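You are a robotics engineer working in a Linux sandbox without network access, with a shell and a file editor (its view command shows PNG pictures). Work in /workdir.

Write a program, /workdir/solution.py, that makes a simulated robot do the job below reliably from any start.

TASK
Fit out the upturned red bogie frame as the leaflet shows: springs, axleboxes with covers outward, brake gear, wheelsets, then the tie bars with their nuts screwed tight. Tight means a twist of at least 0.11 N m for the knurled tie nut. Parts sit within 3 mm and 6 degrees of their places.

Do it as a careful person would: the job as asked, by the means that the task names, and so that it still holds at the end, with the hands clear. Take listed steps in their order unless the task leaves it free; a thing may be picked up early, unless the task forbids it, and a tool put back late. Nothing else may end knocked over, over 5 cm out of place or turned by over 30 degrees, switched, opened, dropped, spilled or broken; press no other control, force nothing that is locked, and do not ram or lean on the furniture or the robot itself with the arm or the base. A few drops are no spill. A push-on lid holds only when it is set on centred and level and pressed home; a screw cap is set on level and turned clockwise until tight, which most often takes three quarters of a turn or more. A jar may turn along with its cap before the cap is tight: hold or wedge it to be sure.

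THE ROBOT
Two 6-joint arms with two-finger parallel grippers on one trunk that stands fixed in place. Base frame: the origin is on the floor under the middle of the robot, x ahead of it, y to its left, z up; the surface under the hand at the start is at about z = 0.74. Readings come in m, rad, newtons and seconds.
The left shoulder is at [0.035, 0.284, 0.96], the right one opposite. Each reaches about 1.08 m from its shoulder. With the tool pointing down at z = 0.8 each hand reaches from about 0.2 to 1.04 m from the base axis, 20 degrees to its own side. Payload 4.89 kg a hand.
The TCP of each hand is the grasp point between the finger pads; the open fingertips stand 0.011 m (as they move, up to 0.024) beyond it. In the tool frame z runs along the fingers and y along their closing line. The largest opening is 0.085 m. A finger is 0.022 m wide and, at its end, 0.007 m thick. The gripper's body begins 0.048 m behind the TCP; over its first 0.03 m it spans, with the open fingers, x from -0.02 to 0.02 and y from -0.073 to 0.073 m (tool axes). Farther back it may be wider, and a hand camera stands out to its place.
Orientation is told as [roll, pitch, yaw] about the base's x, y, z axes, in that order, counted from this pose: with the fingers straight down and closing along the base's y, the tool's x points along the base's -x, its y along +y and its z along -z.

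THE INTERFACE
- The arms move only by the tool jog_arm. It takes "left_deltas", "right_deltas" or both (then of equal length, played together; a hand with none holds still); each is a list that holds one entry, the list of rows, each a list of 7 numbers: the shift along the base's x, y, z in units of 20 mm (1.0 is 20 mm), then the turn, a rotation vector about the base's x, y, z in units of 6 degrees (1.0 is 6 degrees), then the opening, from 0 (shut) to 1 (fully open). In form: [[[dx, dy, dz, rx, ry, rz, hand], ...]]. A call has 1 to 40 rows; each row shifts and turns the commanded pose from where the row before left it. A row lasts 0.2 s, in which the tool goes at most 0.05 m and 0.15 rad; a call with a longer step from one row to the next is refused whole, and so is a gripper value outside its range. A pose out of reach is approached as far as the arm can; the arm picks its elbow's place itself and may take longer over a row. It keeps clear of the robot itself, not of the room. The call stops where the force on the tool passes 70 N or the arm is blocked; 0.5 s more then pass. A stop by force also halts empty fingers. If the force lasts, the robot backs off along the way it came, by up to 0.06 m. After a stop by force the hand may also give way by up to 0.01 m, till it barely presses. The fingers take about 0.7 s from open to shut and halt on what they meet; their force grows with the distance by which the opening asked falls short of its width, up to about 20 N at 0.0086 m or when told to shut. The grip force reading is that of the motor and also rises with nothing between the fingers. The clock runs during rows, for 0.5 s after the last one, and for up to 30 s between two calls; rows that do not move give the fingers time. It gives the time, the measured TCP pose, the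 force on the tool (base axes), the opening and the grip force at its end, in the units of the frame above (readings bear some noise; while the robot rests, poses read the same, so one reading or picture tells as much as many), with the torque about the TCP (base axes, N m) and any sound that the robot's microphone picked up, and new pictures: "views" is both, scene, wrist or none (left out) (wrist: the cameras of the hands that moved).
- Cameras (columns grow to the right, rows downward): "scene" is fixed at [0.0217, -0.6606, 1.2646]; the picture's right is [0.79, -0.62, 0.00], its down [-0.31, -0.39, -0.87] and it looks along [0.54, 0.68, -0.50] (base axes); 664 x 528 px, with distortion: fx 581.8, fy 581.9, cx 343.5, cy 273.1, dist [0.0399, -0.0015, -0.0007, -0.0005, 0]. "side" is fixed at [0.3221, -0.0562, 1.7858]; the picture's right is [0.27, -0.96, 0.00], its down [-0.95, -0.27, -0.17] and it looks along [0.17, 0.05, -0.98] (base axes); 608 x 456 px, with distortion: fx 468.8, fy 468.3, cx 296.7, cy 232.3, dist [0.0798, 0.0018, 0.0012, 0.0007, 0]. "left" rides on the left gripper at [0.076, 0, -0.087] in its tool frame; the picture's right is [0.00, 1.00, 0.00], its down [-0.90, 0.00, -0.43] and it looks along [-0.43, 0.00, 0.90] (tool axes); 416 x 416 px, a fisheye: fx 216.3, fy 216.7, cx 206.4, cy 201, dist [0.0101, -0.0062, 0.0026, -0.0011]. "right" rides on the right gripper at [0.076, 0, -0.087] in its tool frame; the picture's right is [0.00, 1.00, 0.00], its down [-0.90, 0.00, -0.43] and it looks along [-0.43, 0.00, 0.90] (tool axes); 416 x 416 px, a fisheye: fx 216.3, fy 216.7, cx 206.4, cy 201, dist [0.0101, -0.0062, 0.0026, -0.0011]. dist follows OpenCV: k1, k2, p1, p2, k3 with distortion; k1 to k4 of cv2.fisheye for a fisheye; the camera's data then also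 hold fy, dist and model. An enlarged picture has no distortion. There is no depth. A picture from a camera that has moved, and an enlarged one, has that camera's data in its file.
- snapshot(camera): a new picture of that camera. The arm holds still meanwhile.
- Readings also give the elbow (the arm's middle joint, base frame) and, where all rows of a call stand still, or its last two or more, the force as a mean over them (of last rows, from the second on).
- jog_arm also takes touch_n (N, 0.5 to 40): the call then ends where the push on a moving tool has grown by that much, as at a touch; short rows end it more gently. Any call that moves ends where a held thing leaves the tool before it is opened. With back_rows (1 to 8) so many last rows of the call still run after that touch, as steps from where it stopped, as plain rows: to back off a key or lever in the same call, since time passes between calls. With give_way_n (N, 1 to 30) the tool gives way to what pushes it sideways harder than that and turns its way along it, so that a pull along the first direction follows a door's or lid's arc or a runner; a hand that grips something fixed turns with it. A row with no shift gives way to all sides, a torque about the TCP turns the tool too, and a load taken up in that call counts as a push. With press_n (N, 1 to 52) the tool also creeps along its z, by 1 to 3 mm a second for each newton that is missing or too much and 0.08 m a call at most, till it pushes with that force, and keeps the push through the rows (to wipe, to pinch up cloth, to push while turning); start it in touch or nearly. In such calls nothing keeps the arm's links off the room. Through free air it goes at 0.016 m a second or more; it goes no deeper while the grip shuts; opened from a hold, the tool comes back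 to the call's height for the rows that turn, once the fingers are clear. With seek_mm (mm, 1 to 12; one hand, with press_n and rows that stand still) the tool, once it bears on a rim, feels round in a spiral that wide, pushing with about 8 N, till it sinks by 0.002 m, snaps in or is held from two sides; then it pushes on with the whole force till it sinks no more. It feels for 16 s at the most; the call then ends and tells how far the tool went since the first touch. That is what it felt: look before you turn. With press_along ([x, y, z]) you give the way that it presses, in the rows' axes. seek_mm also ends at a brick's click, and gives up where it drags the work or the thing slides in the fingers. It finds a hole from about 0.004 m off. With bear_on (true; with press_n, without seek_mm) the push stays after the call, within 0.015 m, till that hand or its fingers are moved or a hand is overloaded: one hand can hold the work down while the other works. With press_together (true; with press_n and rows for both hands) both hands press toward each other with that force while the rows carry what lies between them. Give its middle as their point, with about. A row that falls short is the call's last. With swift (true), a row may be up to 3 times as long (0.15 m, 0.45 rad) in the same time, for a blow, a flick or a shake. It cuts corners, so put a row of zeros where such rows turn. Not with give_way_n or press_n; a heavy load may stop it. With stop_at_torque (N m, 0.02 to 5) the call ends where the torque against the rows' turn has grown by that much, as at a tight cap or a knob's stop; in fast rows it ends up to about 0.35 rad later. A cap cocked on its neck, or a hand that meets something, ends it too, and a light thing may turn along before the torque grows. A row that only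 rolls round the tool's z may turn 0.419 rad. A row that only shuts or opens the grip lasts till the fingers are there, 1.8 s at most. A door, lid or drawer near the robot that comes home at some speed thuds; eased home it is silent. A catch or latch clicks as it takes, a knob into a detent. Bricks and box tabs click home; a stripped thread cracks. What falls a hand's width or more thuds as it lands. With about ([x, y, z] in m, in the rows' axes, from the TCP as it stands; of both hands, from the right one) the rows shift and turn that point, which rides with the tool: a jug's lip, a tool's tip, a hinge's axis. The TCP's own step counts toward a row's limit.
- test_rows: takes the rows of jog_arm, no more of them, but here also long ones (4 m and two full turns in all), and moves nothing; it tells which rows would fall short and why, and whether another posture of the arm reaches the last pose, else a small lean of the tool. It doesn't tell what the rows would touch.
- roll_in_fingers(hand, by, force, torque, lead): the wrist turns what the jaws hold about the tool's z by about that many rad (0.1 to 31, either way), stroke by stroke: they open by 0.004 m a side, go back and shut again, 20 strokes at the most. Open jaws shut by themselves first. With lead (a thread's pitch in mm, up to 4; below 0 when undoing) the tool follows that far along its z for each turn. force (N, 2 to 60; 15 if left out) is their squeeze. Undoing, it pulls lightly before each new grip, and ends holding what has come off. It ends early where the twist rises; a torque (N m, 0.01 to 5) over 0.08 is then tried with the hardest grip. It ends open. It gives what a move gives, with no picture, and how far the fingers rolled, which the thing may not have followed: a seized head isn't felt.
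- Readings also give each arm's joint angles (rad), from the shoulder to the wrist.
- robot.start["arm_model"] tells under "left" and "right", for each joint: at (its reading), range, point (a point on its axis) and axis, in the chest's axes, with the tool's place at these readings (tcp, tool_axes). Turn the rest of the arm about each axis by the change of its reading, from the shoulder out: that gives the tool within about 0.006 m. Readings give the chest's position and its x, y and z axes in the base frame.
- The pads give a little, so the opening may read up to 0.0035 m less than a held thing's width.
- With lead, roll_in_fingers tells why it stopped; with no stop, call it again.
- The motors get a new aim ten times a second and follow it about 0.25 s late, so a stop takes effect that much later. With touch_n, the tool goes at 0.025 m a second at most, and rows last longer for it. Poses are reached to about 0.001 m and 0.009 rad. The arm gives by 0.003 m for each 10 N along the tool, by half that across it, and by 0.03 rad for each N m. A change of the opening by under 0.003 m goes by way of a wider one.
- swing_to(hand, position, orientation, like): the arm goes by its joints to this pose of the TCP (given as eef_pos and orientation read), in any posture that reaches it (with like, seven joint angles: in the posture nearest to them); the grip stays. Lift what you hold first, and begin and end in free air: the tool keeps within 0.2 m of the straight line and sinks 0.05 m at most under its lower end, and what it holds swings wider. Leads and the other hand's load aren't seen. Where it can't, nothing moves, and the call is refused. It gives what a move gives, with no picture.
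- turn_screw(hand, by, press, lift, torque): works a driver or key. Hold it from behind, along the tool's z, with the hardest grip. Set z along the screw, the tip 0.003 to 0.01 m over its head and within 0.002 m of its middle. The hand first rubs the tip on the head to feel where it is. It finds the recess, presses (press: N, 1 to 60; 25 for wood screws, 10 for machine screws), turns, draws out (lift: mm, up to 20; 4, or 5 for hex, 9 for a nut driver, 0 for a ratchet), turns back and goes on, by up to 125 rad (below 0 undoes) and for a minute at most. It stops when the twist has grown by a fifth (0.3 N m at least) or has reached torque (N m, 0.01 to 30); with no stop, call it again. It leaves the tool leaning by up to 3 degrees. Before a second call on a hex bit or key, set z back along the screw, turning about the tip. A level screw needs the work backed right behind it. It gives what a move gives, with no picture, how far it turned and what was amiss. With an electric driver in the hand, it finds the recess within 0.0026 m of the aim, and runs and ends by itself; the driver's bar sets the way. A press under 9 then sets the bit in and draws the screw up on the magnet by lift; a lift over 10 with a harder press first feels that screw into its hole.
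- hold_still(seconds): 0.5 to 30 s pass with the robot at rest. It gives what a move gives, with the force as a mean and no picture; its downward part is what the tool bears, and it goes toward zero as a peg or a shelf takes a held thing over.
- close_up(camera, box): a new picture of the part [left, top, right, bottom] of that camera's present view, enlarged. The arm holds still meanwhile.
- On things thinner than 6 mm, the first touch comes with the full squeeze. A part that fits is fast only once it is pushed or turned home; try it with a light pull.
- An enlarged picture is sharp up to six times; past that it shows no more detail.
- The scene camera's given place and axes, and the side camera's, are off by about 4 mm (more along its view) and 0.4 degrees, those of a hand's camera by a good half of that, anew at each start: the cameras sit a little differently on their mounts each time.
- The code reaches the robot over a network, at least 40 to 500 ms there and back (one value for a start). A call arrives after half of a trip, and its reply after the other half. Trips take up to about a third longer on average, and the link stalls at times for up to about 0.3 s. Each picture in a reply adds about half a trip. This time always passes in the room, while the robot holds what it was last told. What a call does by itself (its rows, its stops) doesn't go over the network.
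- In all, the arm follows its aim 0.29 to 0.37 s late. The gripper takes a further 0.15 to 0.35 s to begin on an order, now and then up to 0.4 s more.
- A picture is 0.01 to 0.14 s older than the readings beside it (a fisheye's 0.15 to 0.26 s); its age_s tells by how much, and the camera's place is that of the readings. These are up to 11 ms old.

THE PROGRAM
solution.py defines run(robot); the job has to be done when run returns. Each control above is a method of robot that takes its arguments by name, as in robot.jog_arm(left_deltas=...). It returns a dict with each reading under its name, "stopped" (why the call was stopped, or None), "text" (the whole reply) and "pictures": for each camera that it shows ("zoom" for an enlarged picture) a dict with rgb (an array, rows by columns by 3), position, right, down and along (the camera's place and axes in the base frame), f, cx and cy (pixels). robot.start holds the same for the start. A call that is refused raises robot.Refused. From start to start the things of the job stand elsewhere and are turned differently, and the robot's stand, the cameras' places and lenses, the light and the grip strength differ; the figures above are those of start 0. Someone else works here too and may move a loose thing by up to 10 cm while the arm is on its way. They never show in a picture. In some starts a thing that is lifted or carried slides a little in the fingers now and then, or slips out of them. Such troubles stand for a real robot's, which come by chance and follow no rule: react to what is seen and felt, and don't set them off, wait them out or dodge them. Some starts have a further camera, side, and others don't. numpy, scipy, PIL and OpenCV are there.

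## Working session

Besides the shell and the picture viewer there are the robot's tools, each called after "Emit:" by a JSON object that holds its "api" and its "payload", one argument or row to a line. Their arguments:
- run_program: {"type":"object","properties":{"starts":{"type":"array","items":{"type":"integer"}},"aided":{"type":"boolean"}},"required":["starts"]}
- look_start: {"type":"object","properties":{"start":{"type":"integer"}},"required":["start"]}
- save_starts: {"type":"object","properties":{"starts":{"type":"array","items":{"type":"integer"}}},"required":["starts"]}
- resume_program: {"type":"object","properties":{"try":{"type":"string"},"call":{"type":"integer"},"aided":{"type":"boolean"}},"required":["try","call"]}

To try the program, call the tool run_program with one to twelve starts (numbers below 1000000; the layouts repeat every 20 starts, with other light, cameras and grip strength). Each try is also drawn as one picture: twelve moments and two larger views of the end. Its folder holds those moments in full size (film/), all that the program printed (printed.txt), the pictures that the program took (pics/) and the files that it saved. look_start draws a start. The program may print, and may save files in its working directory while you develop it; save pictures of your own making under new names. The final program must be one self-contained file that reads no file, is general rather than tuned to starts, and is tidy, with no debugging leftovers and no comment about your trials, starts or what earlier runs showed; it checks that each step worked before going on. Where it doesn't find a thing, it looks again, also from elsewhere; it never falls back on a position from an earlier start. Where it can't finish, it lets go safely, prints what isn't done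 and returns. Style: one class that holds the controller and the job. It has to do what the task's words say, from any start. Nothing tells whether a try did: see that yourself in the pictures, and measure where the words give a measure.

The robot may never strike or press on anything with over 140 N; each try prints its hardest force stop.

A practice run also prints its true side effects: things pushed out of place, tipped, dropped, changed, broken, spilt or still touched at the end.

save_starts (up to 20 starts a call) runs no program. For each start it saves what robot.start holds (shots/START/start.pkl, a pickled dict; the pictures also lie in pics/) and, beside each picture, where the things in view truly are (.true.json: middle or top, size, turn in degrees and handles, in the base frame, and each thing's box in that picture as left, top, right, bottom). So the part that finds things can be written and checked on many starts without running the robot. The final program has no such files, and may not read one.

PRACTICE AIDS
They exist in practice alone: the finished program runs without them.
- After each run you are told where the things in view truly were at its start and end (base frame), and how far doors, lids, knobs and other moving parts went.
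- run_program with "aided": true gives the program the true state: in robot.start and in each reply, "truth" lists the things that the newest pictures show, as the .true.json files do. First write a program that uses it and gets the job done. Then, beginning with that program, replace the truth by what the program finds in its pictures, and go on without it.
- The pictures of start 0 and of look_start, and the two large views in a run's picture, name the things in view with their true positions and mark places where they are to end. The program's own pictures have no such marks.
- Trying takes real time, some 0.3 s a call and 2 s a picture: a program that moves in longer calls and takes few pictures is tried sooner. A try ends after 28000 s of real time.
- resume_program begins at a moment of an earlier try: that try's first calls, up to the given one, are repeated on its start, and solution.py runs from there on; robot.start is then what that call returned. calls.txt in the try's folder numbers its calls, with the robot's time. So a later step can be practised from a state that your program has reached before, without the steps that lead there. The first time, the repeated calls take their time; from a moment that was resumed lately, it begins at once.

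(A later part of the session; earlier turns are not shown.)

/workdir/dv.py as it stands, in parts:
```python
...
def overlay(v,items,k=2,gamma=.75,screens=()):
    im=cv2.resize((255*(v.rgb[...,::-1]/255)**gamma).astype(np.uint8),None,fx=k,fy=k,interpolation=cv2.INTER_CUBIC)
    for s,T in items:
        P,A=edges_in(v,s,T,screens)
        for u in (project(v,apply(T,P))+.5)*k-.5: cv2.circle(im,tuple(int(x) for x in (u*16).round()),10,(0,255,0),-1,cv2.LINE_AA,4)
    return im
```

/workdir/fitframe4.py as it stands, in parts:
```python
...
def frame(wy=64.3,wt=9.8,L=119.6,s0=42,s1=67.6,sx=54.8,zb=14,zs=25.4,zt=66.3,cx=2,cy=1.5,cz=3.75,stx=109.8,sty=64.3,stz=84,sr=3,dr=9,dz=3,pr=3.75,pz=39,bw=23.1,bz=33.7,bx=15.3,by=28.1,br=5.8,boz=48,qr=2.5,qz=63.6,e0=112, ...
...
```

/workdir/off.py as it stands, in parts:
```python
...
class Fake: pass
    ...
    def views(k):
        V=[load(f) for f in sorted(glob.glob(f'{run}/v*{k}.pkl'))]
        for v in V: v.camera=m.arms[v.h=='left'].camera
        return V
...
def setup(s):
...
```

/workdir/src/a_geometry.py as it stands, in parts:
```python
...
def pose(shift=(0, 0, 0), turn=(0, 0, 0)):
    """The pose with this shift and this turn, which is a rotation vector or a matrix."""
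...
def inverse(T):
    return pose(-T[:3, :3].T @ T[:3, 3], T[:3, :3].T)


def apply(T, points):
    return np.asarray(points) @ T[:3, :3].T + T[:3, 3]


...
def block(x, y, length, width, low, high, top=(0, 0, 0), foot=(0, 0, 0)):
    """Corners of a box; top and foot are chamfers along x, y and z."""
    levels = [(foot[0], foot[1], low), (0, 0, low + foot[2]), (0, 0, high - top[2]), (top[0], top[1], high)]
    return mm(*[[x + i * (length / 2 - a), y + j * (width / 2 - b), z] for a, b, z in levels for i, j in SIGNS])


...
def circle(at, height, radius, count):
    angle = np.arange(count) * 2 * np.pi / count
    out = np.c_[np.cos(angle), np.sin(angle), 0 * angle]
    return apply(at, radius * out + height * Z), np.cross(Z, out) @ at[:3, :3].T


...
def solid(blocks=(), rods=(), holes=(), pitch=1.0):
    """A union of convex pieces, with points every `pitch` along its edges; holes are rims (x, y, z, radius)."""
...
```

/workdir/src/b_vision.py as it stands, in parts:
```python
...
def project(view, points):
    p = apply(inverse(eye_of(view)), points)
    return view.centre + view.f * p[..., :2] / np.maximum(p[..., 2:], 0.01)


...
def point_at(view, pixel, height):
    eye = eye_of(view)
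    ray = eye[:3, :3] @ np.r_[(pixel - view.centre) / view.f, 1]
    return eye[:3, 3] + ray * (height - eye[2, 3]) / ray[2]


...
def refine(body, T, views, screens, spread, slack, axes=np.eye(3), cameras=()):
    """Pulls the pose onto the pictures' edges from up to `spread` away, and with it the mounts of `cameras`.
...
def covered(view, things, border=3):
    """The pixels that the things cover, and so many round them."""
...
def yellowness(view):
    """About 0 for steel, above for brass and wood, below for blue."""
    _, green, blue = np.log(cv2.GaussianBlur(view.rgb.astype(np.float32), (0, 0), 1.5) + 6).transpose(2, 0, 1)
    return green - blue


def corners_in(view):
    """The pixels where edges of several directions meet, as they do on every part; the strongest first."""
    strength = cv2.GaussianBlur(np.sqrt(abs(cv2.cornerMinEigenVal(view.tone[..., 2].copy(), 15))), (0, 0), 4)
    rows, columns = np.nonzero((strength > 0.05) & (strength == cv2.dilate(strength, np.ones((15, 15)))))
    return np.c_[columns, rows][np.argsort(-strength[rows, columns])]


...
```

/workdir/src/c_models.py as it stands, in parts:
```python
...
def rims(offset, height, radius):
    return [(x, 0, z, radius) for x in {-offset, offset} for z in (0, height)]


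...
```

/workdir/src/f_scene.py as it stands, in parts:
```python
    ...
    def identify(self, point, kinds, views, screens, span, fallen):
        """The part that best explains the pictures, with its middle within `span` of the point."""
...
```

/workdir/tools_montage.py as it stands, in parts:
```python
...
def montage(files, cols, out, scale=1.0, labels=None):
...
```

```bash
cd /workdir && cat src/e_arm.py src/f_scene.py dv.py dev.py off.py solution.py
```

```text
# ---------------------------------------------------------------------------------------------------- the job

SURFACE = 0.74
TRAVEL_HEIGHT = SURFACE + 0.165


def tool_pose(values):
    """The tool's pose from its position, its lean (a level rotation vector) and its yaw."""
    return pose(values[:3], [*values[3:5], 0]) @ pose(turn=values[5] * Z) @ pose(turn=FINGERS_DOWN)


def middle_yaw(arm, position):
    """The yaw at which the last joint stands in the middle of its range."""
    x, y = position[:2] - [0.06, 0.42 * arm.side]
    return np.arctan2(y, x) + arm.side * np.arcsin(min(1, 0.134 / np.hypot(x, y)))


def tool_values(arm, T):
    lean = swing(-Z, T[:3, 2])
    level = pose(turn=-lean)[:3, :3] @ T[:3, :3] @ FINGERS_DOWN
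    middle = middle_yaw(arm, T[:3, 3])
    return np.r_[T[:3, 3], lean[:2], middle + (np.arctan2(level[1, 0], level[0, 0]) - middle + np.pi) % (2 * np.pi) - np.pi]


def viewpoint(target, away, yaw=0.0, pitch=0.0, slant=CAMERA_SLANT):
    """The tool's pose whose camera sees the target from so far away, `slant` off the fingers' direction."""
    turn = pose(turn=yaw * Z) @ pose(turn=pitch * Y) @ pose(turn=FINGERS_DOWN)
    return nudged(turn, target - apply(turn, MOUNT[:3, 3] + away * np.array([-np.sin(slant), 0, np.cos(slant)])))


def raised(T):
    return nudged(T, max(0, TRAVEL_HEIGHT - T[2, 3]) * Z)


class BogieFitter:
    """Drives both arms through the job. A step that didn't work raises RuntimeError and is tried anew."""

    def __init__(self, robot):
        self.robot = robot
        self.arms = [Record(name=name, side=side, opening=FULL_GAP, camera=Record(fix=pose()), parked=False)
                     for name, side in (("right", -1), ("left", 1))]
        self.read(robot.start)
        for arm in self.arms:
            arm.aim, arm.samples = arm.tool, 1
        self.frame = self.board = self.leaflet = None
        self.loose, self.fitted = [], []

    # ------------------------------------------------------------------------------------------------ moving

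    def read(self, reply):
        for arm in self.arms:
            turn = Rotation.from_euler("xyz", reply[arm.name + "_orientation"]).as_matrix() @ FINGERS_DOWN
            arm.tool, arm.gap = pose(reply[arm.name + "_eef_pos"], turn), reply[arm.name + "_finger_gap"]
        return reply

    def move(self, arm, *goals, gap=None, stride=0.04, rest=0, **options):
        """Takes the tool through the goals and tells whether it got there.

        The tool hunts round the commanded pose, which can't be read; `arm.aim` is a running estimate of it.
        """
        arm.opening = arm.opening if gap is None else min(gap, FULL_GAP)
        path = [arm.aim]
        for goal in goals:
            a, b = tool_values(arm, path[-1]), tool_values(arm, goal)
            shift, lean, yaw = (np.linalg.norm(v) for v in np.split(b - a, [3, 5]))
            path += [tool_pose(v) for v in np.linspace(a, b, 2 + int(max(shift / stride, (lean + yaw) / 0.145)))[1:]]
        path += [path[-1]] * rest
        for first in range(0, len(path) - 1, 40):
            leg = path[first:first + 41]
            rows = [np.r_[shift / 0.02, np.degrees(turn) / 6, arm.opening / FULL_GAP].tolist()
                    for shift, turn in map(change, leg, leg[1:])]
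            stopped = self.read(self.robot.jog_arm(**{arm.name + "_deltas": [rows]}, **options))["stopped"]
            shift, turn = change(leg[-1], arm.tool)
            way = unit(change(leg[0], leg[-1])[0])
            short = way * (shift @ way) * bool(stopped)
            astray = np.linalg.norm(shift - short) > 5 * MM or np.linalg.norm(turn) > 0.03
            arm.samples = 1 if astray else min(arm.samples + 1, 7)
            arm.aim = nudged(leg[-1], short + (shift - short) / arm.samples, turn / arm.samples)
            if stopped or astray:
                return False
        return True

    def park(self, arm):
        if not arm.parked:
            self.move(arm, raised(arm.aim), tool_pose([0.48, 0.52 * arm.side, SURFACE + 0.33, 0, 0, 0]))
            arm.parked = True

    def travel(self, arm, goal, gap=None):
        """Parks the other arm and goes to the goal over the top of the work."""
        self.park(self.arms[arm.side < 0])
        arm.parked = False
        return self.move(arm, raised(arm.aim), raised(goal), goal, gap=gap, rest=2)

    def hand_of(self, arm):
        return Record(body=fingers(round(arm.gap / MM)), pose=arm.tool)

    # ------------------------------------------------------------------------------------------------ looking

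    def look(self, arm, target, half):
        """An enlarged picture of what lies within `half` of the target, from where the hand is."""
        lens = self.robot.start["pictures"][arm.name]
        *across, depth = apply(inverse(arm.tool @ MOUNT), target)
        corners = (across + np.array([[-half], [half]])) / max(depth, 0.02)
        corners = unit(corners) * np.arctan(np.linalg.norm(corners, axis=1, keepdims=True))
        box = np.clip([lens["cx"], lens["cy"]] + lens["f"] * corners, 0, lens["rgb"].shape[1::-1])
        reply = self.robot.close_up(camera=arm.name, box=box.round().astype(int).ravel().tolist())
        return make_view(reply["pictures"]["zoom"], arm.camera, self.hand_of(arm))

    def look_from(self, arm, target, half, *stand):
        self.travel(arm, viewpoint(target, *stand), gap=FULL_GAP)
        return self.look(arm, target, half)

    def things(self, but=None):
        return [thing for thing in (self.frame, self.leaflet, *self.fitted, *self.loose) if thing and thing is not but]

    def find_level(self, body, around, yaws, views, span, step):
        """The best match of a large solid that stands level near a point."""
        seeds = sweep(body, pose(around), [pose(turn=yaw * Z) for yaw in yaws], views, [], span, step)
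        screens = [self.frame] if self.frame and body is not FRAME else []
        return max((refine(body, T, views, screens, 2 * step, np.r_[mm(50, 50, 0.01), 1e-5, 1e-5, 0.3])
                    for _, T in seeds[:3]), key=lambda match: match.gain)

    def grounds(self, point, body, span):
        """The planes that a part near the point may rest on, with their slack: level, or over the board's edge."""
        x, y, _ = apply(inverse(self.frame.pose), point)
        if abs(x) < 0.12 and abs(y) < 0.065:
            return [(self.frame.pose @ pose([x, y, 14 * MM]), LEVEL_SLACK)]
        size = BOARD.corners.max(axis=0)
        local = apply(inverse(self.board.pose), point) * [1, 1, 0]
        beyond = abs(local[:2]) - size[:2]
        levels = [size[2]] * int(beyond.max() < span) + [0] * int(beyond.max() > -span)
        found = [(self.board.pose @ pose(local + level * Z), LEVEL_SLACK) for level in levels]
        for axis in np.nonzero((beyond > -span) & (beyond < body.radius + span))[0]:
            out = np.eye(3)[axis] * np.sign(local[axis])
            edge = local - beyond[axis] * out + size[2] * Z
            found += [(self.board.pose @ pose(edge, slope * np.cross(Z, out)) @ pose(beyond[axis] * out), TILTED_SLACK)
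                      for slope in ((0.08, 0.25) if body.radius > 0.03 else (0.27, 0.5))]
        return found

    def identify(self, point, kinds, views, screens, span, fallen):
        """The part that best explains the pictures, with its middle within `span` of the point."""
        matches = []
        for kind in kinds:
            poses = kind.upright + kind.fallen * (fallen or kind.round)
            seeds = [(score, T, slack) for ground, slack in self.grounds(point, kind.body, span)
                     for score, T in sweep(kind.body, ground, poses, views, screens, span, kind.step)[:4]]
            for _, T, slack in sorted(seeds, key=lambda seed: -seed[0])[:7]:
                match = refine(kind.body, T, views, screens, kind.step, slack)
                match.kind, match.tilted = kind, slack is TILTED_SLACK
                matches.append(match)
        self.matches=matches
        return max(matches, key=lambda match: match.gain * (1 - 0.06 * match.tilted))
# dev helpers: loads src/*.py into one namespace
import glob,pickle,time,os,sys
os.environ.setdefault('OPENBLAS_NUM_THREADS','1')
SRC=''.join(open(_f).read() for _f in sorted(glob.glob('/workdir/src/*.py')))
import linecache; linecache.cache['SRC']=(len(SRC),None,SRC.splitlines(True),'SRC'); exec(compile(SRC,'SRC','exec'))
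cv2.setNumThreads(1)
from tools_montage import montage
np.set_printoptions(suppress=True,linewidth=200)
NOHAND=Record(body=fingers(85),pose=pose([0,0,5]))
def tool_of(r,h): return pose(r[h+'_eef_pos'],Rotation.from_euler('xyz',r[h+'_orientation']).as_matrix()@FINGERS_DOWN)
def load(f,cam=None):
    p=pickle.load(open(f,'rb')); r=p['read']; h=min(('left','right'),key=lambda h:np.linalg.norm(apply(tool_of(r,h),MOUNT[:3,3])-p['position']))
    v=make_view(p,cam or Record(fix=p.get('fix',pose())),Record(body=fingers(round(r[h+'_finger_gap']/MM)),pose=tool_of(r,h))); v.read=r; v.name=f; v.h=h; v.raw=p; return v
def fmt(T): return '%s %s'%((T[:3,3]*1000).round(1),np.degrees(change(pose(),T)[1]).round(1))
def overlay(v,items,k=2,gamma=.75,screens=()):
    im=cv2.resize((255*(v.rgb[...,::-1]/255)**gamma).astype(np.uint8),None,fx=k,fy=k,interpolation=cv2.INTER_CUBIC)
    for s,T in items:
        P,A=edges_in(v,s,T,screens)
        for u in (project(v,apply(T,P))+.5)*k-.5: cv2.circle(im,tuple(int(x) for x in (u*16).round()),10,(0,255,0),-1,cv2.LINE_AA,4)
    return im
from dv import *
class Dev(BogieFitter):
    def __init__(s,robot):
        s.out=open('log.txt','w',buffering=1); s.n=0; s.t=0; s.truth=robot.start.get('truth'); s.tag=''; super().__init__(robot)
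    def log(s,*a): print('%6.1f'%s.t,*a,file=s.out)
    def read(s,r):
        s.last=r; s.t=r['time_s']; s.truth=r.get('truth') or s.truth; return super().read(r)
    def move(s,arm,*goals,**kw):
        ok=super().move(arm,*goals,**kw); f=sys._getframe(1); nm=f.f_code.co_name
        if nm=='travel': nm=f.f_back.f_code.co_name+'>'
        e=change(goals[-1] if goals else arm.aim,arm.tool); st=s.last['stopped']
        s.log('  mv',arm.name[0],nm,ok,(arm.tool[:3,3]*1e3).round(1),tool_values(arm,arm.tool)[3:].round(2),'e',(e[0]*1e3).round(1),'%.3f'%np.linalg.norm(e[1]),'gap %.1f'%(arm.gap*1e3),s.last[arm.name+'_contact_force'],'' if ok else 'TOUCH' if st and 'as much as was asked' in st else [l for l in s.last['text'].split('\n') if not l.startswith(('left_','right_','time','chest'))])
        return ok
    def look(s,arm,target,half):
        v=super().look(arm,target,half); f=sys._getframe(1)
        while f.f_code.co_name in('look_from','<listcomp>','<genexpr>'): f=f.f_back
        s.n+=1; v.name='v%03d_%s%s'%(s.n,f.f_code.co_name,s.tag); A=v.given
        pickle.dump(dict(rgb=v.rgb,f=v.f,cx=v.centre[0],cy=v.centre[1],position=A[:3,3],right=A[:3,0],down=A[:3,1],along=A[:3,2],fix=arm.camera.fix,target=target,
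             read={k:x for k,x in s.last.items() if k.startswith(('left_','right_'))}),open(v.name+'.pkl','wb'))
        s.log('  pic',v.name,v.rgb.shape[:2]); return v
from dev import *
from layouts import things as truths
class Fake: pass
def offline(run):
    m=Dev.__new__(Dev); m.out=sys.stdout; m.t=0; m.frame=m.board=m.leaflet=None; m.loose=[]; m.fitted=[]
    m.arms=[Record(name=n,side=s,camera=Record(fix=pose())) for n,s in(('right',-1),('left',1))]
    def views(k):
        V=[load(f) for f in sorted(glob.glob(f'{run}/v*{k}.pkl'))]
        for v in V: v.camera=m.arms[v.h=='left'].camera
        return V
    m.views=views; return m
def setup(s):
    m=offline(f'runs/009_start{s}'); f=f'tmp/setup{s}.pkl'
    if not os.path.exists(f):
        t=time.time(); F=m.find_level(FRAME,[.56,0,.749],np.arange(0,np.pi,.06),m.views('first'),.2,4*MM); print(s,'frame',fmt(F.pose),'q %.2f'%F.quality,'%.1fs'%(time.time()-t))
        t=time.time(); F=refine(FRAME,F.pose,m.views('cal'),[],8*MM,np.r_[mm(20,20,3),.0001,.0001,.1],cameras=[a.camera for a in m.arms]); m.frame=F=refine(FRAME,F.pose,m.views('cal'),[],2*MM,np.r_[mm(20,20,3),.0001,.0001,.1],cameras=[a.camera for a in m.arms]); print('  cal',fmt(F.pose),'q %.2f'%F.quality,[fmt(a.camera.fix) for a in m.arms],'%.1fs'%(time.time()-t))
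        c=F.pose[:3,3]-9*MM*Z; t=time.time()
        B=m.find_level(BOARD,c+[.04,0,0],np.arange(-.3,.3,.015),m.views('tile'),.12,4*MM); L=m.find_level(LEAFLET,c+[.3,0,0],np.arange(-.6,.6,.03),m.views('leaf'),.2,6*MM)
        print('  board',fmt(B.pose),'q %.2f'%B.quality,'leaf',fmt(L.pose),'q %.2f'%L.quality,'%.1fs'%(time.time()-t))
        pickle.dump((F.pose,B.pose,L.pose,[a.camera.fix for a in m.arms]),open(f,'wb'))
    F,B,L,C=pickle.load(open(f,'rb')); m.frame,m.board,m.leaflet=Record(body=FRAME,pose=F),Record(body=BOARD,pose=B),Record(body=LEAFLET,pose=L)
    for a,c in zip(m.arms,C): a.camera.fix=c
    return m
def wrap(a,p=360): return (a+p/2)%p-p/2
def compare(r,tr):
    c=apply(r.pose,{'axlebox':mm(0,1.5,9.9)}.get(r.kind.name,r.body.middle)); t=min(tr,key=lambda t:np.linalg.norm(c-t['centre'])+('frame' in t['name']))
    o='%-10s q%.2f g%4.0f tilt %2.0f'%(r.kind.name,r.quality,r.gain*1e3,np.degrees(tilt_of(r.pose)))
    if np.linalg.norm(c-t['centre'])>.02: return o+' at %s'%(c*1e3).round()+('' if r.kind is NUT else ' ???')
    yaw=np.degrees(np.arctan2(r.pose[1,0],r.pose[0,0])); e=0 if r.kind.round else wrap(yaw-t['yaw']-{'axlebox':180,'brake beam':-90,'wheelset':90}.get(r.kind.name,0),360/len(r.kind.spins))
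    d=(c-t['centre'])*1e3; bad=r.kind.name not in t['name'] or abs(e)>5 or abs(d[:2]).max()>1.5
    return o+' true %2d e %s yaw %.0f'%(t['tilt'],d.round(1),e)+(' BAD '+t['name'] if bad else '')
import sys; sys.path.insert(0,'/workdir')
from dev import *
def run(robot):
    m=Dev(robot); R,L=m.arms; tr=robot.start['truth']
    c=np.array([t for t in tr if 'frame' in t['name']][0]['centre']); c[2]=.749
    m.tag='_first'; m.look_from(R,np.array([.56,0,.78]),.27,.5,0,0,.3)
    m.tag='_leaf'; m.look_from(R,c+[.33,0,.1],.3,.5,0,-.3,.3)
    for g in ([.5,0,.78,0,0,0],[1.3,0,.8,0,0,0],[.3,0,.78,0,-.95,0]):
        sh,tu=change(R.aim,tool_pose(g)); r=robot.test_rows(right_deltas=[[np.r_[sh/.02,np.degrees(tu)/6,1].tolist()]]); m.log({k:v for k,v in r.items() if k!='truth'})
    for arm,ys in((R,(-.4,-.2,0)),(L,(.4,.2))):
        m.tag='_cal'
        for yaw,pitch,d,off in [(0,-.2,.24,.06*arm.side),(1.5,.444,.27,-.04),(1.5,-.15,.25,.05),(-1.5,-.15,.25,-.05),(-1.5,.444,.38,0)]:
            m.look_from(arm,c+[0,off,.05],.42*d,d,yaw,pitch)
        m.tag='_tile'; tiles=[]
        for iy,y in enumerate(ys):
            for x in (-.07,.17)[::(-1)**iy]:
                p=c+[x,y,0]; tiles.append(m.look_from(arm,p,.15,.42,0,np.clip(1.5*(.6-p[0]),0,.35)))
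        P=[(t['name'].split()[-1],np.array(t['centre']),max(t['size'])/2) for t in tr if (t['centre'][1]>c[1]-.01)==(arm is L) and 'frame' not in t['name']]
        for v in tiles:
            g=np.log(v.rgb.astype(np.float32)+6); y=cv2.GaussianBlur(g[...,1]-g[...,2],(0,0),4); k=cv2.cornerMinEigenVal(v.tone[...,2].copy(),15,ksize=3)**.5
            n,_,st,ce=cv2.connectedComponentsWithStats(((y>.5)&(k>.1)).astype(np.uint8))
            for u in ce[1:][st[1:,4]>40]:
                p=point_at(v,u,.752); d=p-c
                if -.19<d[0]<.3 and abs(d[1])<.48 and (abs(d[0])>.085 or abs(d[1])>.135) and all(np.linalg.norm(p-t['centre'])>.025 for t in tr) and all(np.linalg.norm(p-q[1])>.02 for q in P) and sum(q[0]=='nut' for q in P)<6: P.append(('nut',p,.01))
        for i,(n,p,r) in enumerate(P):
            r=.08 if n=='wheelset' else r; m.tag='_%s'%n
            for yaw in (-.8,.8)[::(-1)**i]: m.look_from(arm,p,r+.025,.24+.8*r,yaw,0,.55-1.3*r)
```

View /workdir/start0/pics/000_side.png

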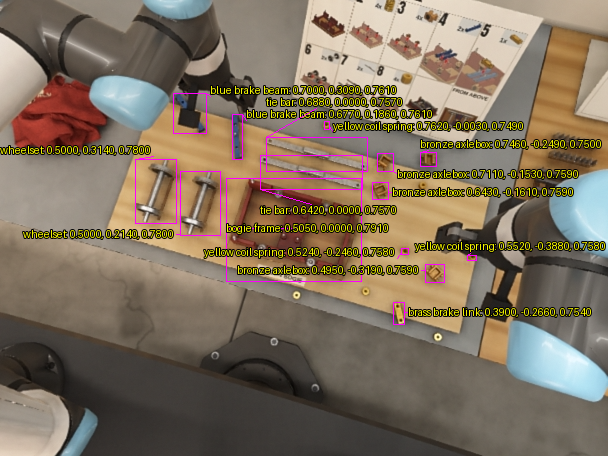

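```bash
cd /workdir && cat mech.py layouts.py t6.py tools_montage.py; ls runs/009_start6 | head -80; ls runs
```

```text
import sys; sys.path.insert(0,'/workdir')
from ba import *
from base import B,R0,Rz,Ry,Rot
import fitparts,time
def wrap(a): return (a+np.pi)%(2*np.pi)-np.pi
def az(h,p):
    s=1 if h=='left' else -1; d=np.array(p[:2])-[.06,s*.42]
    return np.arctan2(d[1],d[0])+s*np.arcsin(.134/np.hypot(*d))
def split(h,T):
    ax=np.cross(-Z,T[:3,2]); tilt=unit(ax)*np.arctan2(np.linalg.norm(ax),-T[2,2])
    R=pose(turn=-tilt)[:3,:3]@T[:3,:3]@R0; a=az(h,T[:3,3])
    return np.r_[T[:3,3],tilt[:2],a+wrap(np.arctan2(R[1,0],R[0,0])-a)]
def join(v): return pose(v[:3],[v[3],v[4],0])@pose(turn=Rz(v[5])@R0)
class M(B):
    def __init__(s,r):
        B.__init__(s,r); s.T={h:s.tool(h) for h in s.cmd}; s.g={h:1. for h in s.cmd}
    def tool(s,h): return pose(*s.pose(h))
    def go(s,h,T=None,g=None,step=.04,hold=0,tag='',**kw):
        T=s.T[h] if T is None else T
        if g is not None: s.g[h]=g/85
        a,b=split(h,s.T[h]),split(h,T); n=int(max(1,np.ceil(np.linalg.norm((b-a)[:3])/step),np.ceil(np.linalg.norm((b-a)[3:])/.14)))
        P=[join(a+(b-a)*i/n) for i in range(n+1)]+[T]*hold
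        rows=[np.r_[(v-u)[:3,3]/.02,np.degrees(turn_between(u,v))/6,s.g[h]].tolist() for u,v in zip(P,P[1:])]
        for k in range(0,len(rows),40): s.last=s.r.jog_arm(**{h+'_deltas':[rows[k:k+40]]},**kw)
        Q=s.tool(h); e=(Q-T)[:3,3]; r=turn_between(T,Q); k=1 if np.linalg.norm(e)>.003 else .25
        s.T[h]=nudged(T,k*e,k*r)
        if s.last['stopped'] and 'touch_n' in kw: s.T[h]=nudged(T,e*Z)
        s.log(h,tag,e)
        return s.last
    def log(s,h,tag,e=np.zeros(3)):
        L=s.last; ex=[l for l in L['text'].split('\n') if not l.startswith(('left','right','time','chest'))]
        if getattr(s,'watch',None):
            t=s.true(L,s.watch,np.array(L[h+'_eef_pos'])); print('      inhand',t and ((apply(inverse(s.tool(h)),t['centre'])*1e3).round(1),t['yaw'],t['tilt']))
        print(h[0],L['time_s'],tag,(np.array(L[h+'_eef_pos'])*1e3).round(1),'e',(e*1e3).round(1),'F',L[h+'_contact_force'],L[h+'_moment'],'gap',L[h+'_finger_gap'],L[h+'_gripper_force'],' '.join(ex).replace('the force on the tool changed by as much as was asked; the commanded pose now lies on the row\'s line, as far along as the tool got','TOUCH'))
    def true(s,r,name,near):
        c=[t for t in r['truth'] if name in t['name']]
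        return min(c,key=lambda t:np.linalg.norm(np.array(t['centre'])-near)) if c else None
def run(robot):
    m=M(robot); tr=robot.start['truth']; t0=time.time()
    f=m.true(robot.start,'frame',0); fy=np.radians(f['yaw']); F=pose([f['centre'][0]-.0004,f['centre'][1],.749],Z*(fy if fy<0 else fy-np.pi))
    home={'left':join(np.array([.5,.45,1.,0,0,0])),'right':join(np.array([.5,-.45,1.,0,0,0]))}
    def stand(target,dist,yaw,pitch,roll=0):
        R=Rz(yaw)@Ry(pitch)@pose(turn=X*roll)[:3,:3]@R0
        return pose(np.array(target)-dist*R@np.array([-.43,0,.9028])-R@np.array([.076,0,-.087]),R)
    m.go('left',home['left'])
    for h,ys in(('right',(-.44,-.22,0)),('left',(.44,.22))):
        k=0
        for iy,y in enumerate(ys):
            for x in (-.07,.17)[::(-1)**iy]:
                c=F[:3,3]+[x,y,0]; m.go(h,stand(c,.42,0,.444),hold=1,tag='tile'); m.look(h,c,.15,f'tile_{h}{k}'); k+=1
        sg=1 if h=='left' else -1
        for k,(yaw,pitch,d,off) in enumerate([(0,-.2,.24,[0,.06*sg]),(1.5,.444,.27,[0,-.04]),(1.5,-.15,.25,[.0,.05]),(-1.5,-.15,.25,[0,-.05]),(-1.5,.444,.38,[0,0])]):
            c=F[:3,3]+[*off,.05]; m.go(h,stand(c,d,yaw,pitch),hold=1,tag='cal'); m.look(h,c,d*.42,f'cal_{h}{k}')
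        m.go(h,home[h])
    tr=robot.snapshot(camera='side')['truth']; print('AFTER SURVEY',[t for t in tr if t not in robot.start['truth']])
    S=lambda x,y,z,a:pose(MM*np.array([x,y,z]),Z*np.radians(a))
    jobs=[('spring','right',14,5,0,[S(55*i,64*j,26,0) for i,j in SIGNS],42),('axlebox','right',23,6,1.5,[S(55*i,64*j,44,90-90*j) for i,j in SIGNS],25),
      ('beam','left',12,2,0,[S(15*i,0,48,-90*i) for i in(-1,1)],19),('link','right',13,2.5,0,[S(0,0,60,0)],17),('wheel','left',14,-10,0,[S(55*i,0,59,90) for i in(-1,1)],15),
      ('tie bar','left',9,7.5,0,[S(0,64*j,66.5,0) for j in(-1,1)],21),('nut','right',16,2,0,[S(110*i,64*j,82,0) for i,j in SIGNS],6)]
    for name,h,w,tip,off,seats,lead in jobs:
        parts=[t for t in tr if name in t['name']]
        if name=='nut':
            break
            p=robot.start['pictures']['side']; parts=[]
            for uv in[(296,295),(366,291),(438,337),(423,185)]:
                u=cv2.undistortPoints(np.array([[uv]],float),np.array([[p['f'],0,p['cx']],[0,p['fy'],p['cy']],[0,0,1]]),p['dist'])[0,0]
                d=u[0]*p['right']+u[1]*p['down']+p['along']; z=.749 if uv[0] in(366,423) else .74
                parts.append(dict(centre=p['position']+d*(z+.008-p['position'][2])/d[2],yaw=90,tilt=0,foot_top_z=[z]))
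        o='left' if h=='right' else 'right'; m.go(o,home[o])
        for k,(t,seat) in enumerate(zip(parts,seats)):
            if t['tilt'] not in(0,90): continue
            n=name.replace(' ','')+str(k); print('==',n,t,time.time()-t0)
            def grasp(t):
                yaw=np.radians(t['yaw']+{'axlebox':180,'beam':-90,'wheel':90}.get(name,0)) if name!='spring' else np.pi/2
                P=pose([*t['centre'][:2],t['foot_top_z'][0] if name!='wheel' else t['centre'][2]],Z*yaw)@pose(-Y*MM*{'axlebox':1.5,'beam':2.2}.get(name,0))
                G=min([pose(MM*np.array([0,off,tip+24]),Rz(a)@R0) for a in(0,np.pi)],key=lambda G:max(abs(split(h,A@G)[5]-az(h,A[:3,3]))+q for A,q in((P,.5),(F@seat,0))))
                return P,G
            P,G=grasp(t)
            m.go(h,nudged(P@G,Z*.13),w+16,hold=1,tag='over')
            r=m.look(h,P[:3,3],.13 if w<13 or name=='wheel' else .04,n+'_a')
            if name=='nut':
                cam=Record(fix=pose([-.0012,-.0004,0],np.radians([-.05,-.13,-.1]))); g=Record(s=fitparts.nut(H=12),T=P,views=[load(n+'_a.pkl',cam)])
                v=g.views[0]; ys,xs=np.nonzero(v.rgb[...,2]<.36*v.rgb[...,0]); C=eye_pose(v); d=C[:3,:3]@np.r_[(np.array([xs.mean(),ys.mean()])-v.centre)/v.f,1]; P[:2,3]=(C[:3,3]+d*(P[2,3]+.006-C[2,3])/d[2])[:2]
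                m.go(h,nudged(P@G,Z*.03),hold=1); m.look(h,P[:3,3],.03,n+'_b'); g.views.append(load(n+'_b.pkl',cam))
                bundle([g],[],(1,.5,.3)); print(fmt(P),fmt(g.T),g.scores); P[:3,3]=g.T[:3,3]
            else:
                t2=m.true(r,name,t['centre']) 
                if t2!=t: print('MOVED',t2,[x for x in robot.snapshot(camera=h)['truth'] if name in x['name']]); t=m.true(robot.snapshot(camera=h),name,t['centre']); P,G=grasp(t); m.go(h,nudged(P@G,Z*.13))
            m.go(h,nudged(P@G,Z*.02),tag='low'); m.go(h,P@G,step=.004,touch_n=5,tag='down'); m.go(h,g=0,hold=2,tag='shut')
            m.watch=name
            def lost():
                if m.last[h+'_finger_gap']>.004: return False
                m.watch=None; A=m.T[h].copy(); A[2,3]=1; m.go(h,A,85); m.go(h,home[h]); print('LOST',[x for x in robot.snapshot(camera='side')['truth'] if name in x['name']]); return True
            A=m.T[h].copy(); A[2,3]=.90; m.go(h,A,tag='lift')
            if lost(): continue
            goal=F@seat@G; A=goal.copy(); A[2,3]=.90; m.go(h,A,tag='carry')
            if lost(): continue
            m.go(h,nudged(goal,Z*MM*(lead+4)),hold=1,tag='hover')
            if lost(): continue
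            r=m.look(h,(m.T[h]@inverse(G))[:3,3],.05,n+'_c'); print('   held',m.true(r,name,goal[:3,3]),m.true(r,'frame',0))
            m.go(h,nudged(goal,-Z*MM*4),step=.002,touch_n=5,tag='insert')
            if name=='nut':
                for i in range(5):
                    m.last=robot.roll_in_fingers(hand=h,by=31,lead=1,torque=.15); m.log(h,'roll'); print(m.last['stopped'],m.last[h+'_orientation'],time.time()-t0)
                    if m.last['stopped'] or 'twist' in m.last['text']: break
                m.T[h]=m.tool(h)
            m.watch=None; m.go(h,g=w+8,hold=2,tag='open')
            A=m.T[h].copy(); A[2,3]=.90; m.go(h,A,hold=1,tag='up')
            r=m.look(h,(F@seat)[:3,3],.06,n+'_d'); print('   placed',(F@seat)[:3,3],m.true(r,name,goal[:3,3]))
            f2=m.true(r,'frame',0)
            if f2 and f2!=f: f=f2; print('   FRAME',f); fy=np.radians(f['yaw']); F=pose([*f['centre'][:2],.749],Z*(fy if fy<0 else fy-np.pi))
    for h in home: m.go(h,home[h])
import json,glob,numpy as np,cv2
from tools_montage import montage
def things(s):
    out=[]
    for f in glob.glob(f'/workdir/shots/{s}/pics/*.true.json'):
        for t in json.load(open(f))['things']:
            if not any(t['name']==o['name'] and np.allclose(t['centre'],o['centre'],atol=.003) for o in out): out.append(t)
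    return out
if __name__=='__main__':
  ims=[]
  for s in range(20):
    im=np.full((330,470,3),255,np.uint8); T=things(s)
    P=lambda p:(int(235-(p[1]-.03)*480),int(310-(p[0]-.3)*480))
    for t in T:
        n=t['name']; c=np.array(t['centre']); a=np.radians(t['yaw']); sz=t['size']
        col=(0,0,200) if 'frame' in n else (200,0,0) if 'beam' in n else (0,160,0) if 'spring' in n else (0,120,200) if 'axlebox' in n else (200,0,200) if 'link' in n else (0,200,200) if 'nut' in n else (90,90,90)
        u=np.array([np.cos(a),np.sin(a)]); v=np.array([-u[1],u[0]])
        pts=np.array([P(c[:2]+i*u*sz[0]/2+j*v*sz[1]/2) for i,j in[(1,1),(1,-1),(-1,-1),(-1,1)]])
        cv2.polylines(im,[pts],True,col,1)
        if t['tilt'] not in (0,90): cv2.putText(im,str(t['tilt']),P(c),0,.45,(0,0,0),1)
    cv2.putText(im,f'{s} n={len(T)}',(3,14),0,.5,(0,0,0),1); cv2.rectangle(im,(0,0),(469,329),(0,0,0)); ims.append(im)
  montage(ims,4,'tmp/a.png')
from off import *
rng=np.random.default_rng(0); bad=[]
for s in map(int,sys.argv[2:]):
    m=setup(s); tr=truths(s); V=[v for v in m.views('') if v.name.split('_')[-1][:-4] not in('cal','tile','first','leaf')]
    for a,b in zip(V[::2],V[1::2]):
        n=a.name.split('_')[-1][:-4]; k=[k for k in KINDS if k.name.endswith(n)][0]; t=time.time()
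        r=m.identify(a.raw['target']+rng.normal(size=3)*.002,[q for q in KINDS if q.colour is k.colour and (q is k or k.colour is BRASS)],[a,b],[m.frame],.01,False)
        o=compare(r,tr); flip=[q.gain for q in m.matches if q.kind is r.kind and len(q.kind.spins)==1 and np.linalg.norm(change(q.pose,r.pose)[1])>1]; other=[q.gain for q in m.matches if q.kind is not r.kind]
        print(s,a.name.split('/')[-1][:4],o,'flip %.2f other %.2f'%(max(flip+[0])/r.gain,max(other+[0])/r.gain),'%.1fs'%(time.time()-t))
        if 'BAD' in o or '???' in o or r.quality<.45: bad+=[overlay(v,[(r.body,r.pose)],1) for v in(a,b)]
if bad: montage(bad[:24],6,f'tmp/{sys.argv[1]}.png',.7)
import cv2, numpy as np, sys
def montage(files, cols, out, scale=1.0, labels=None):
    ims=[cv2.imread(f) if isinstance(f,str) else f for f in files]
    h=max(i.shape[0] for i in ims); w=max(i.shape[1] for i in ims)
    rows=(len(ims)+cols-1)//cols
    M=np.zeros((rows*h,cols*w,3),np.uint8)
    for k,i in enumerate(ims):
        r,c=divmod(k,cols); M[r*h:r*h+i.shape[0],c*w:c*w+i.shape[1]]=i
        if labels: cv2.putText(M,str(labels[k]),(c*w+5,r*h+20),0,0.6,(0,255,0),2)
    if scale!=1: M=cv2.resize(M,None,fx=scale,fy=scale,interpolation=cv2.INTER_AREA if scale<1 else cv2.INTER_CUBIC)
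    cv2.imwrite(out,M)
if __name__=='__main__':
    import os
    montage(sys.argv[4:],int(sys.argv[2]),sys.argv[1],float(sys.argv[3]),[os.path.basename(f)[:-4] for f in sys.argv[4:]])
calls.txt
film
film.png
log.txt
pics
printed.txt
solution.py
v001_run_first.pkl
v002_run_leaf.pkl
v003_run_cal.pkl
v004_run_cal.pkl
v005_run_cal.pkl
v006_run_cal.pkl
v007_run_cal.pkl
v008_run_tile.pkl
v009_run_tile.pkl
v010_run_tile.pkl
v011_run_tile.pkl
v012_run_tile.pkl
v013_run_tile.pkl
v014_run_spring.pkl
v015_run_spring.pkl
v016_run_axlebox.pkl
v017_run_axlebox.pkl
v018_run_axlebox.pkl
v019_run_axlebox.pkl
v020_run_axlebox.pkl
v021_run_axlebox.pkl
v022_run_spring.pkl
v023_run_spring.pkl
v024_run_axlebox.pkl
v025_run_axlebox.pkl
v026_run_bar.pkl
v027_run_bar.pkl
v028_run_link.pkl
v029_run_link.pkl
v030_run_nut.pkl
v031_run_nut.pkl
v032_run_nut.pkl
v033_run_nut.pkl
v034_run_nut.pkl
v035_run_nut.pkl
v036_run_nut.pkl
v037_run_nut.pkl
v038_run_cal.pkl
v039_run_cal.pkl
v040_run_cal.pkl
v041_run_cal.pkl
v042_run_cal.pkl
v043_run_tile.pkl
v044_run_tile.pkl
v045_run_tile.pkl
v046_run_tile.pkl
v047_run_spring.pkl
v048_run_spring.pkl
v049_run_spring.pkl
v050_run_spring.pkl
v051_run_wheelset.pkl
v052_run_wheelset.pkl
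v053_run_bar.pkl
v054_run_bar.pkl
v055_run_beam.pkl
v056_run_beam.pkl
v057_run_wheelset.pkl
v058_run_wheelset.pkl
v059_run_beam.pkl
v060_run_beam.pkl
002_start0
003_start0
004_start0
005_start0
006_start0
007_start1
007_start2
007_start3
007_start4
007_start5
007_start6
007_start7
007_start9
008_start1
008_start3
008_start6
009_start13
009_start17
009_start4
009_start5
009_start6
009_start7
009_start8
```

```bash
cd /workdir && cat > t7.py <<'EOF'
from off import *
s=int(sys.argv[1]); m=setup(s); ims=[]
for v in m.views('tile'):
    im=(255*(v.rgb[...,::-1]/255)**.8).astype(np.uint8).copy(); y=yellowness(v); mask=covered(v,[v.hand,m.frame,m.leaflet])
    for c,r in corners_in(v):
        if mask[r,c]: continue
        p=apply(inverse(m.board.pose),point_at(v,np.array([c,r]),.755))
        if not(-.205<p[0]<.365 and abs(p[1])<.475): continue
        cv2.circle(im,(int(c),int(r)),3,(0,255,0),1); cv2.putText(im,'%d'%(100*y[r-3:r+4,c-3:c+4].mean()) if min(r,c)>3 else '',(int(c)+5,int(r)),0,.33,(255,255,255),1)
    ims.append(im); print(v.rgb.shape, v.f)
montage(ims,4,'tmp/a.png',.9)
EOF
python t7.py 6
```

```text
(416, 416, 3) 579.5
(416, 416, 3) 583.9
(416, 416, 3) 580.0
(416, 416, 3) 583.9
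(416, 416, 3) 583.9
(416, 416, 3) 583.9
(416, 416, 3) 584.4
(416, 416, 3) 583.9
(416, 416, 3) 588.8
(416, 416, 3) 583.9
```

View /workdir/tmp/a.png

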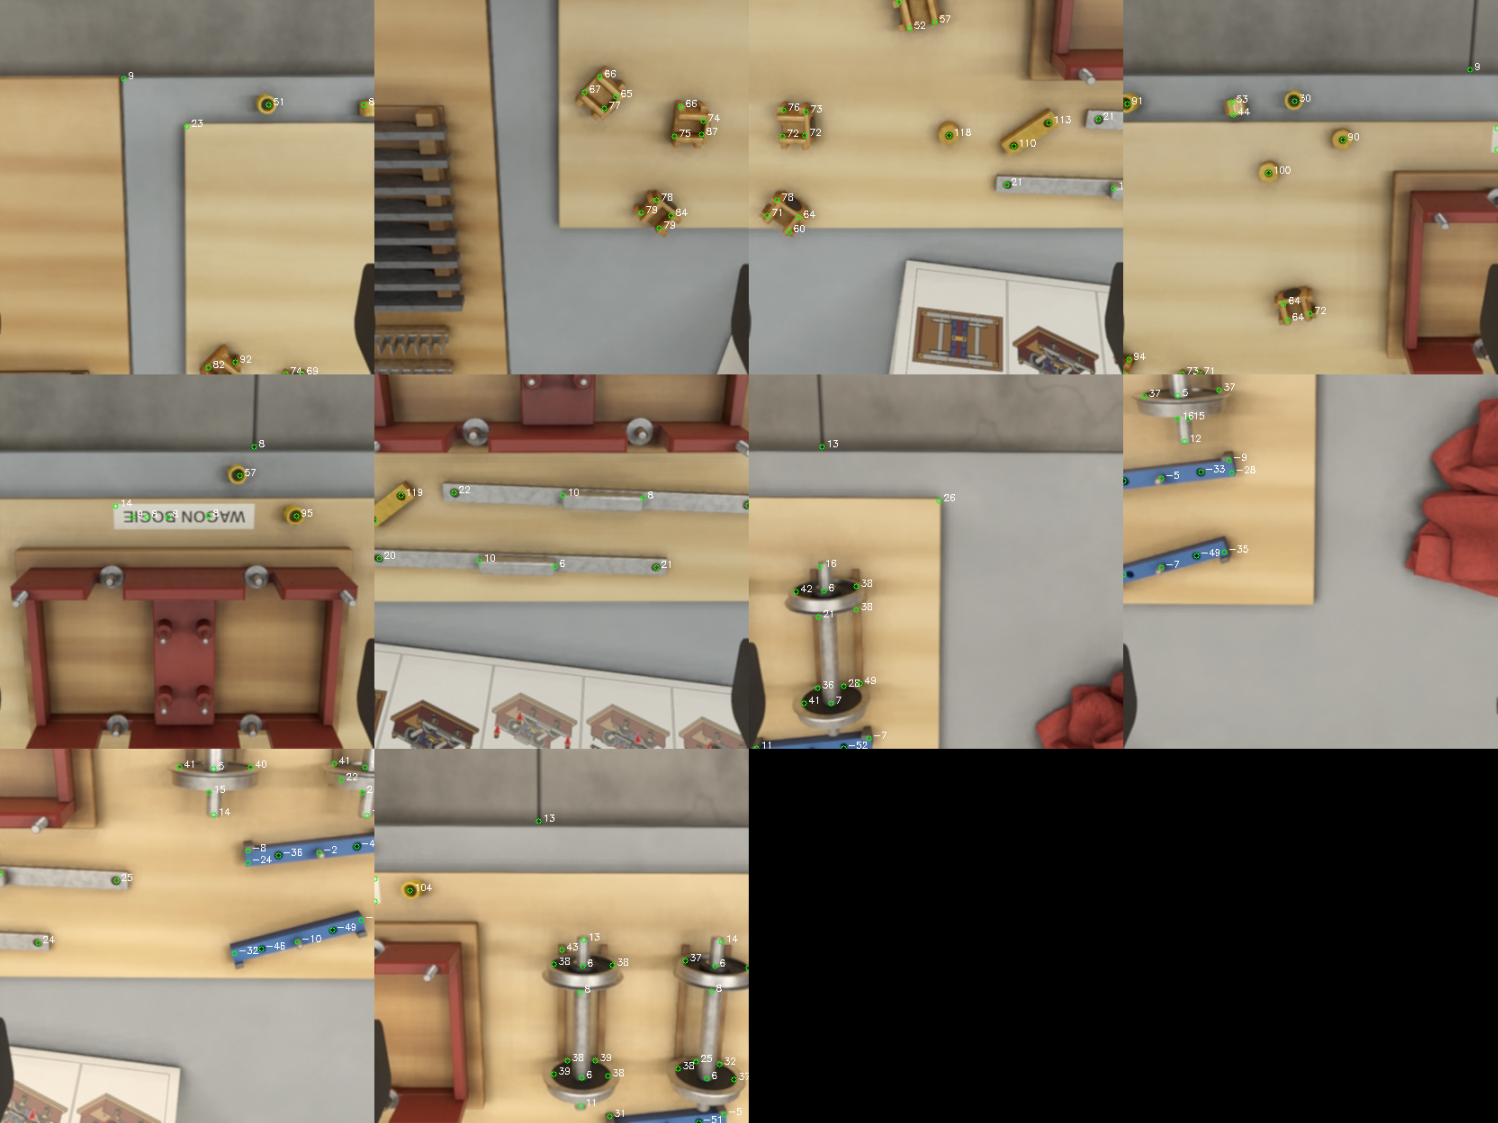

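```bash
cd /workdir && cat > t8.py <<'EOF'
from off import *
m=setup(6); ims=[]
for n,k in(('wheelset',WHEELSET),('bar',BAR)):
    V=m.views(n)[:2]; r=m.identify(V[0].raw['target'],[k],V,[m.frame],.01,False)
    for v in V[:2 if k is WHEELSET else 1]:
        im=overlay(v,[(r.body,r.pose)],3 if k is BAR else 2); c=project(v,apply(r.pose,r.body.middle))*(3 if k is BAR else 2); x,y=c.astype(int); ims.append(im[max(0,y-290):y+290,max(0,x-290):x+290])
montage(ims,3,'tmp/a.png')
EOF
python t8.py
```

```text
(no output)
```

View /workdir/tmp/a.png

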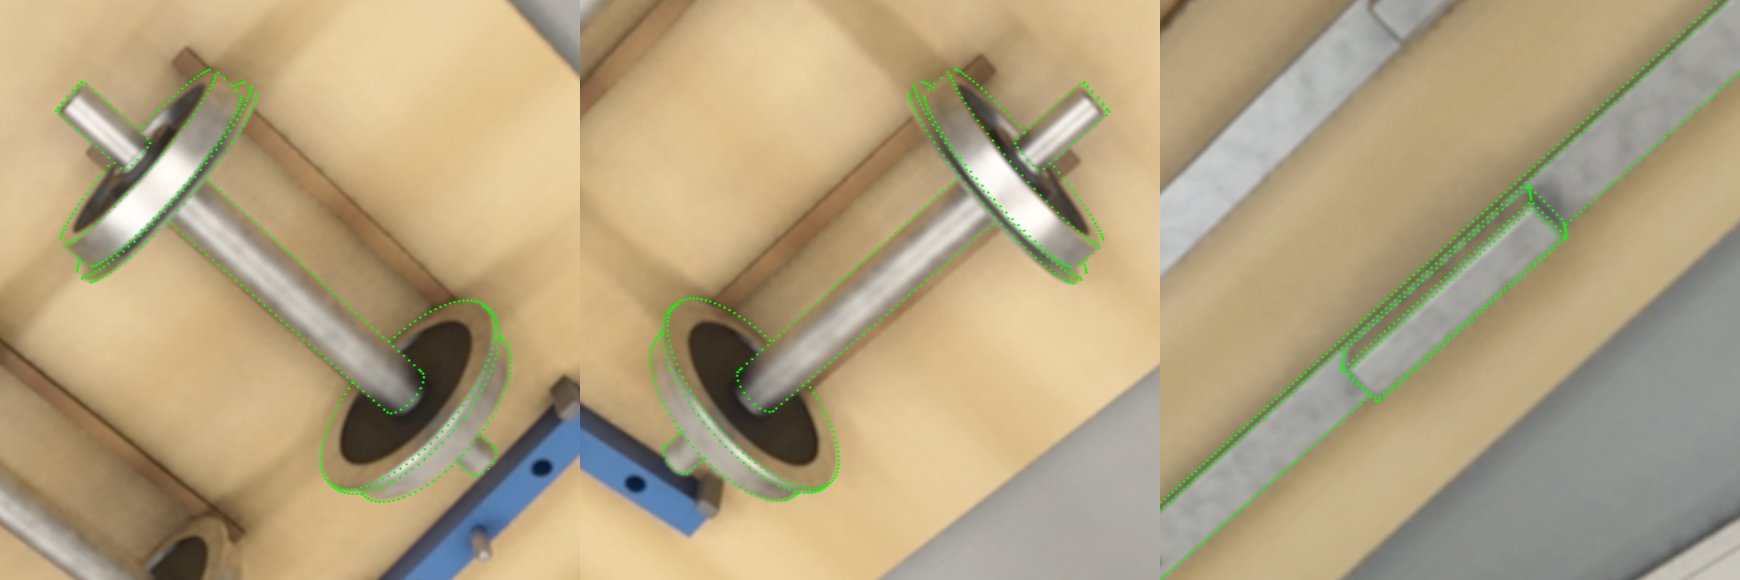

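```bash
cd /workdir && cat > t8.py <<'EOF'
from off import *
def wheel(a=41.8,b=43.8,c=51.9,d=73,R=31,r=27.8,j=4.8,ax=7,di=41.4,do=52.3,rd=23.5):
    return solid(rods=[rod(0, 0, *sorted([i * p, i * q]), radius, turn=QUARTER * Y) for i in (-1, 1) for p, q, radius in [(a,b,R),(b,c,r),(di,do,rd),(do,d,j)]]+[rod(0,0,-di,di,ax,turn=QUARTER*Y)],pitch=2)
def bar(L=238,W=13.8,H=5.8,l=60,w=11.9,h=17.6,hr=3.8):
    return solid([block(0,0,L,W,0,H),block(0,0,l,w,H,h)],holes=rims(110,H,hr),pitch=1.5)
import inspect
for f,n,k in((wheel,'wheelset',WHEELSET),(bar,'bar',BAR)):
    D=[]
    for s in(4,6,8,13,17):
        m=setup(s); V=m.views(n)[:2]; m.grounds=lambda p,b,sp:[(pose([*p[:2],m.frame.pose[2,3]]),LEVEL_SLACK)]
        r=m.identify(V[0].raw['target'],[k],V,[m.frame],.01,False); print(s,n,'%.2f'%r.quality)
        if r.quality>.4: D.append((r.pose,V,[m.frame]))
    P={q.name:q.default for q in inspect.signature(f).parameters.values()}
    def sc(P):
        b=f(**P); return np.mean([refine(b,T,V,S,.5*MM,LEVEL_SLACK).quality for T,V,S in D])
    best=sc(P); print('start',best)
    for step in(.6,.3):
        for key in P:
            for sg in(1,-1):
                while True:
                    Q=dict(P); Q[key]=round(P[key]+sg*step,2); v=sc(Q)
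                    if v>best+.001: best,P=v,Q
                    else: break
        print(best,P)
EOF
time python t8.py
```

```text
4 wheelset 0.52
6 wheelset 0.47
8 wheelset 0.55
13 wheelset 0.56
17 wheelset 0.54
start 0.5137070347694787
0.5995840132527771 {'a': 42.4, 'b': 43.8, 'c': 51.3, 'd': 72.4, 'R': 30.4, 'r': 27.8, 'j': 4.8, 'ax': 7, 'di': 41.4, 'do': 51.7, 'rd': 23.5}
0.6390024310939422 {'a': 41.5, 'b': 43.8, 'c': 51.3, 'd': 72.4, 'R': 30.1, 'r': 27.5, 'j': 4.8, 'ax': 7, 'di': 41.4, 'do': 51.4, 'rd': 23.5}
4 bar 0.64
6 bar 0.64
8 bar 0.69
13 bar 0.74
17 bar 0.66
start 0.6748590823659254
0.7490660047266411 {'L': 237.4, 'W': 13.8, 'H': 5.2, 'l': 59.4, 'w': 10.7, 'h': 15.8, 'hr': 3.2}
0.7517228236057866 {'L': 237.7, 'W': 13.8, 'H': 4.9, 'l': 59.4, 'w': 10.7, 'h': 15.8, 'hr': 3.2}
real	0m19.401s
user	0m18.950s
sys	0m0.259s
```

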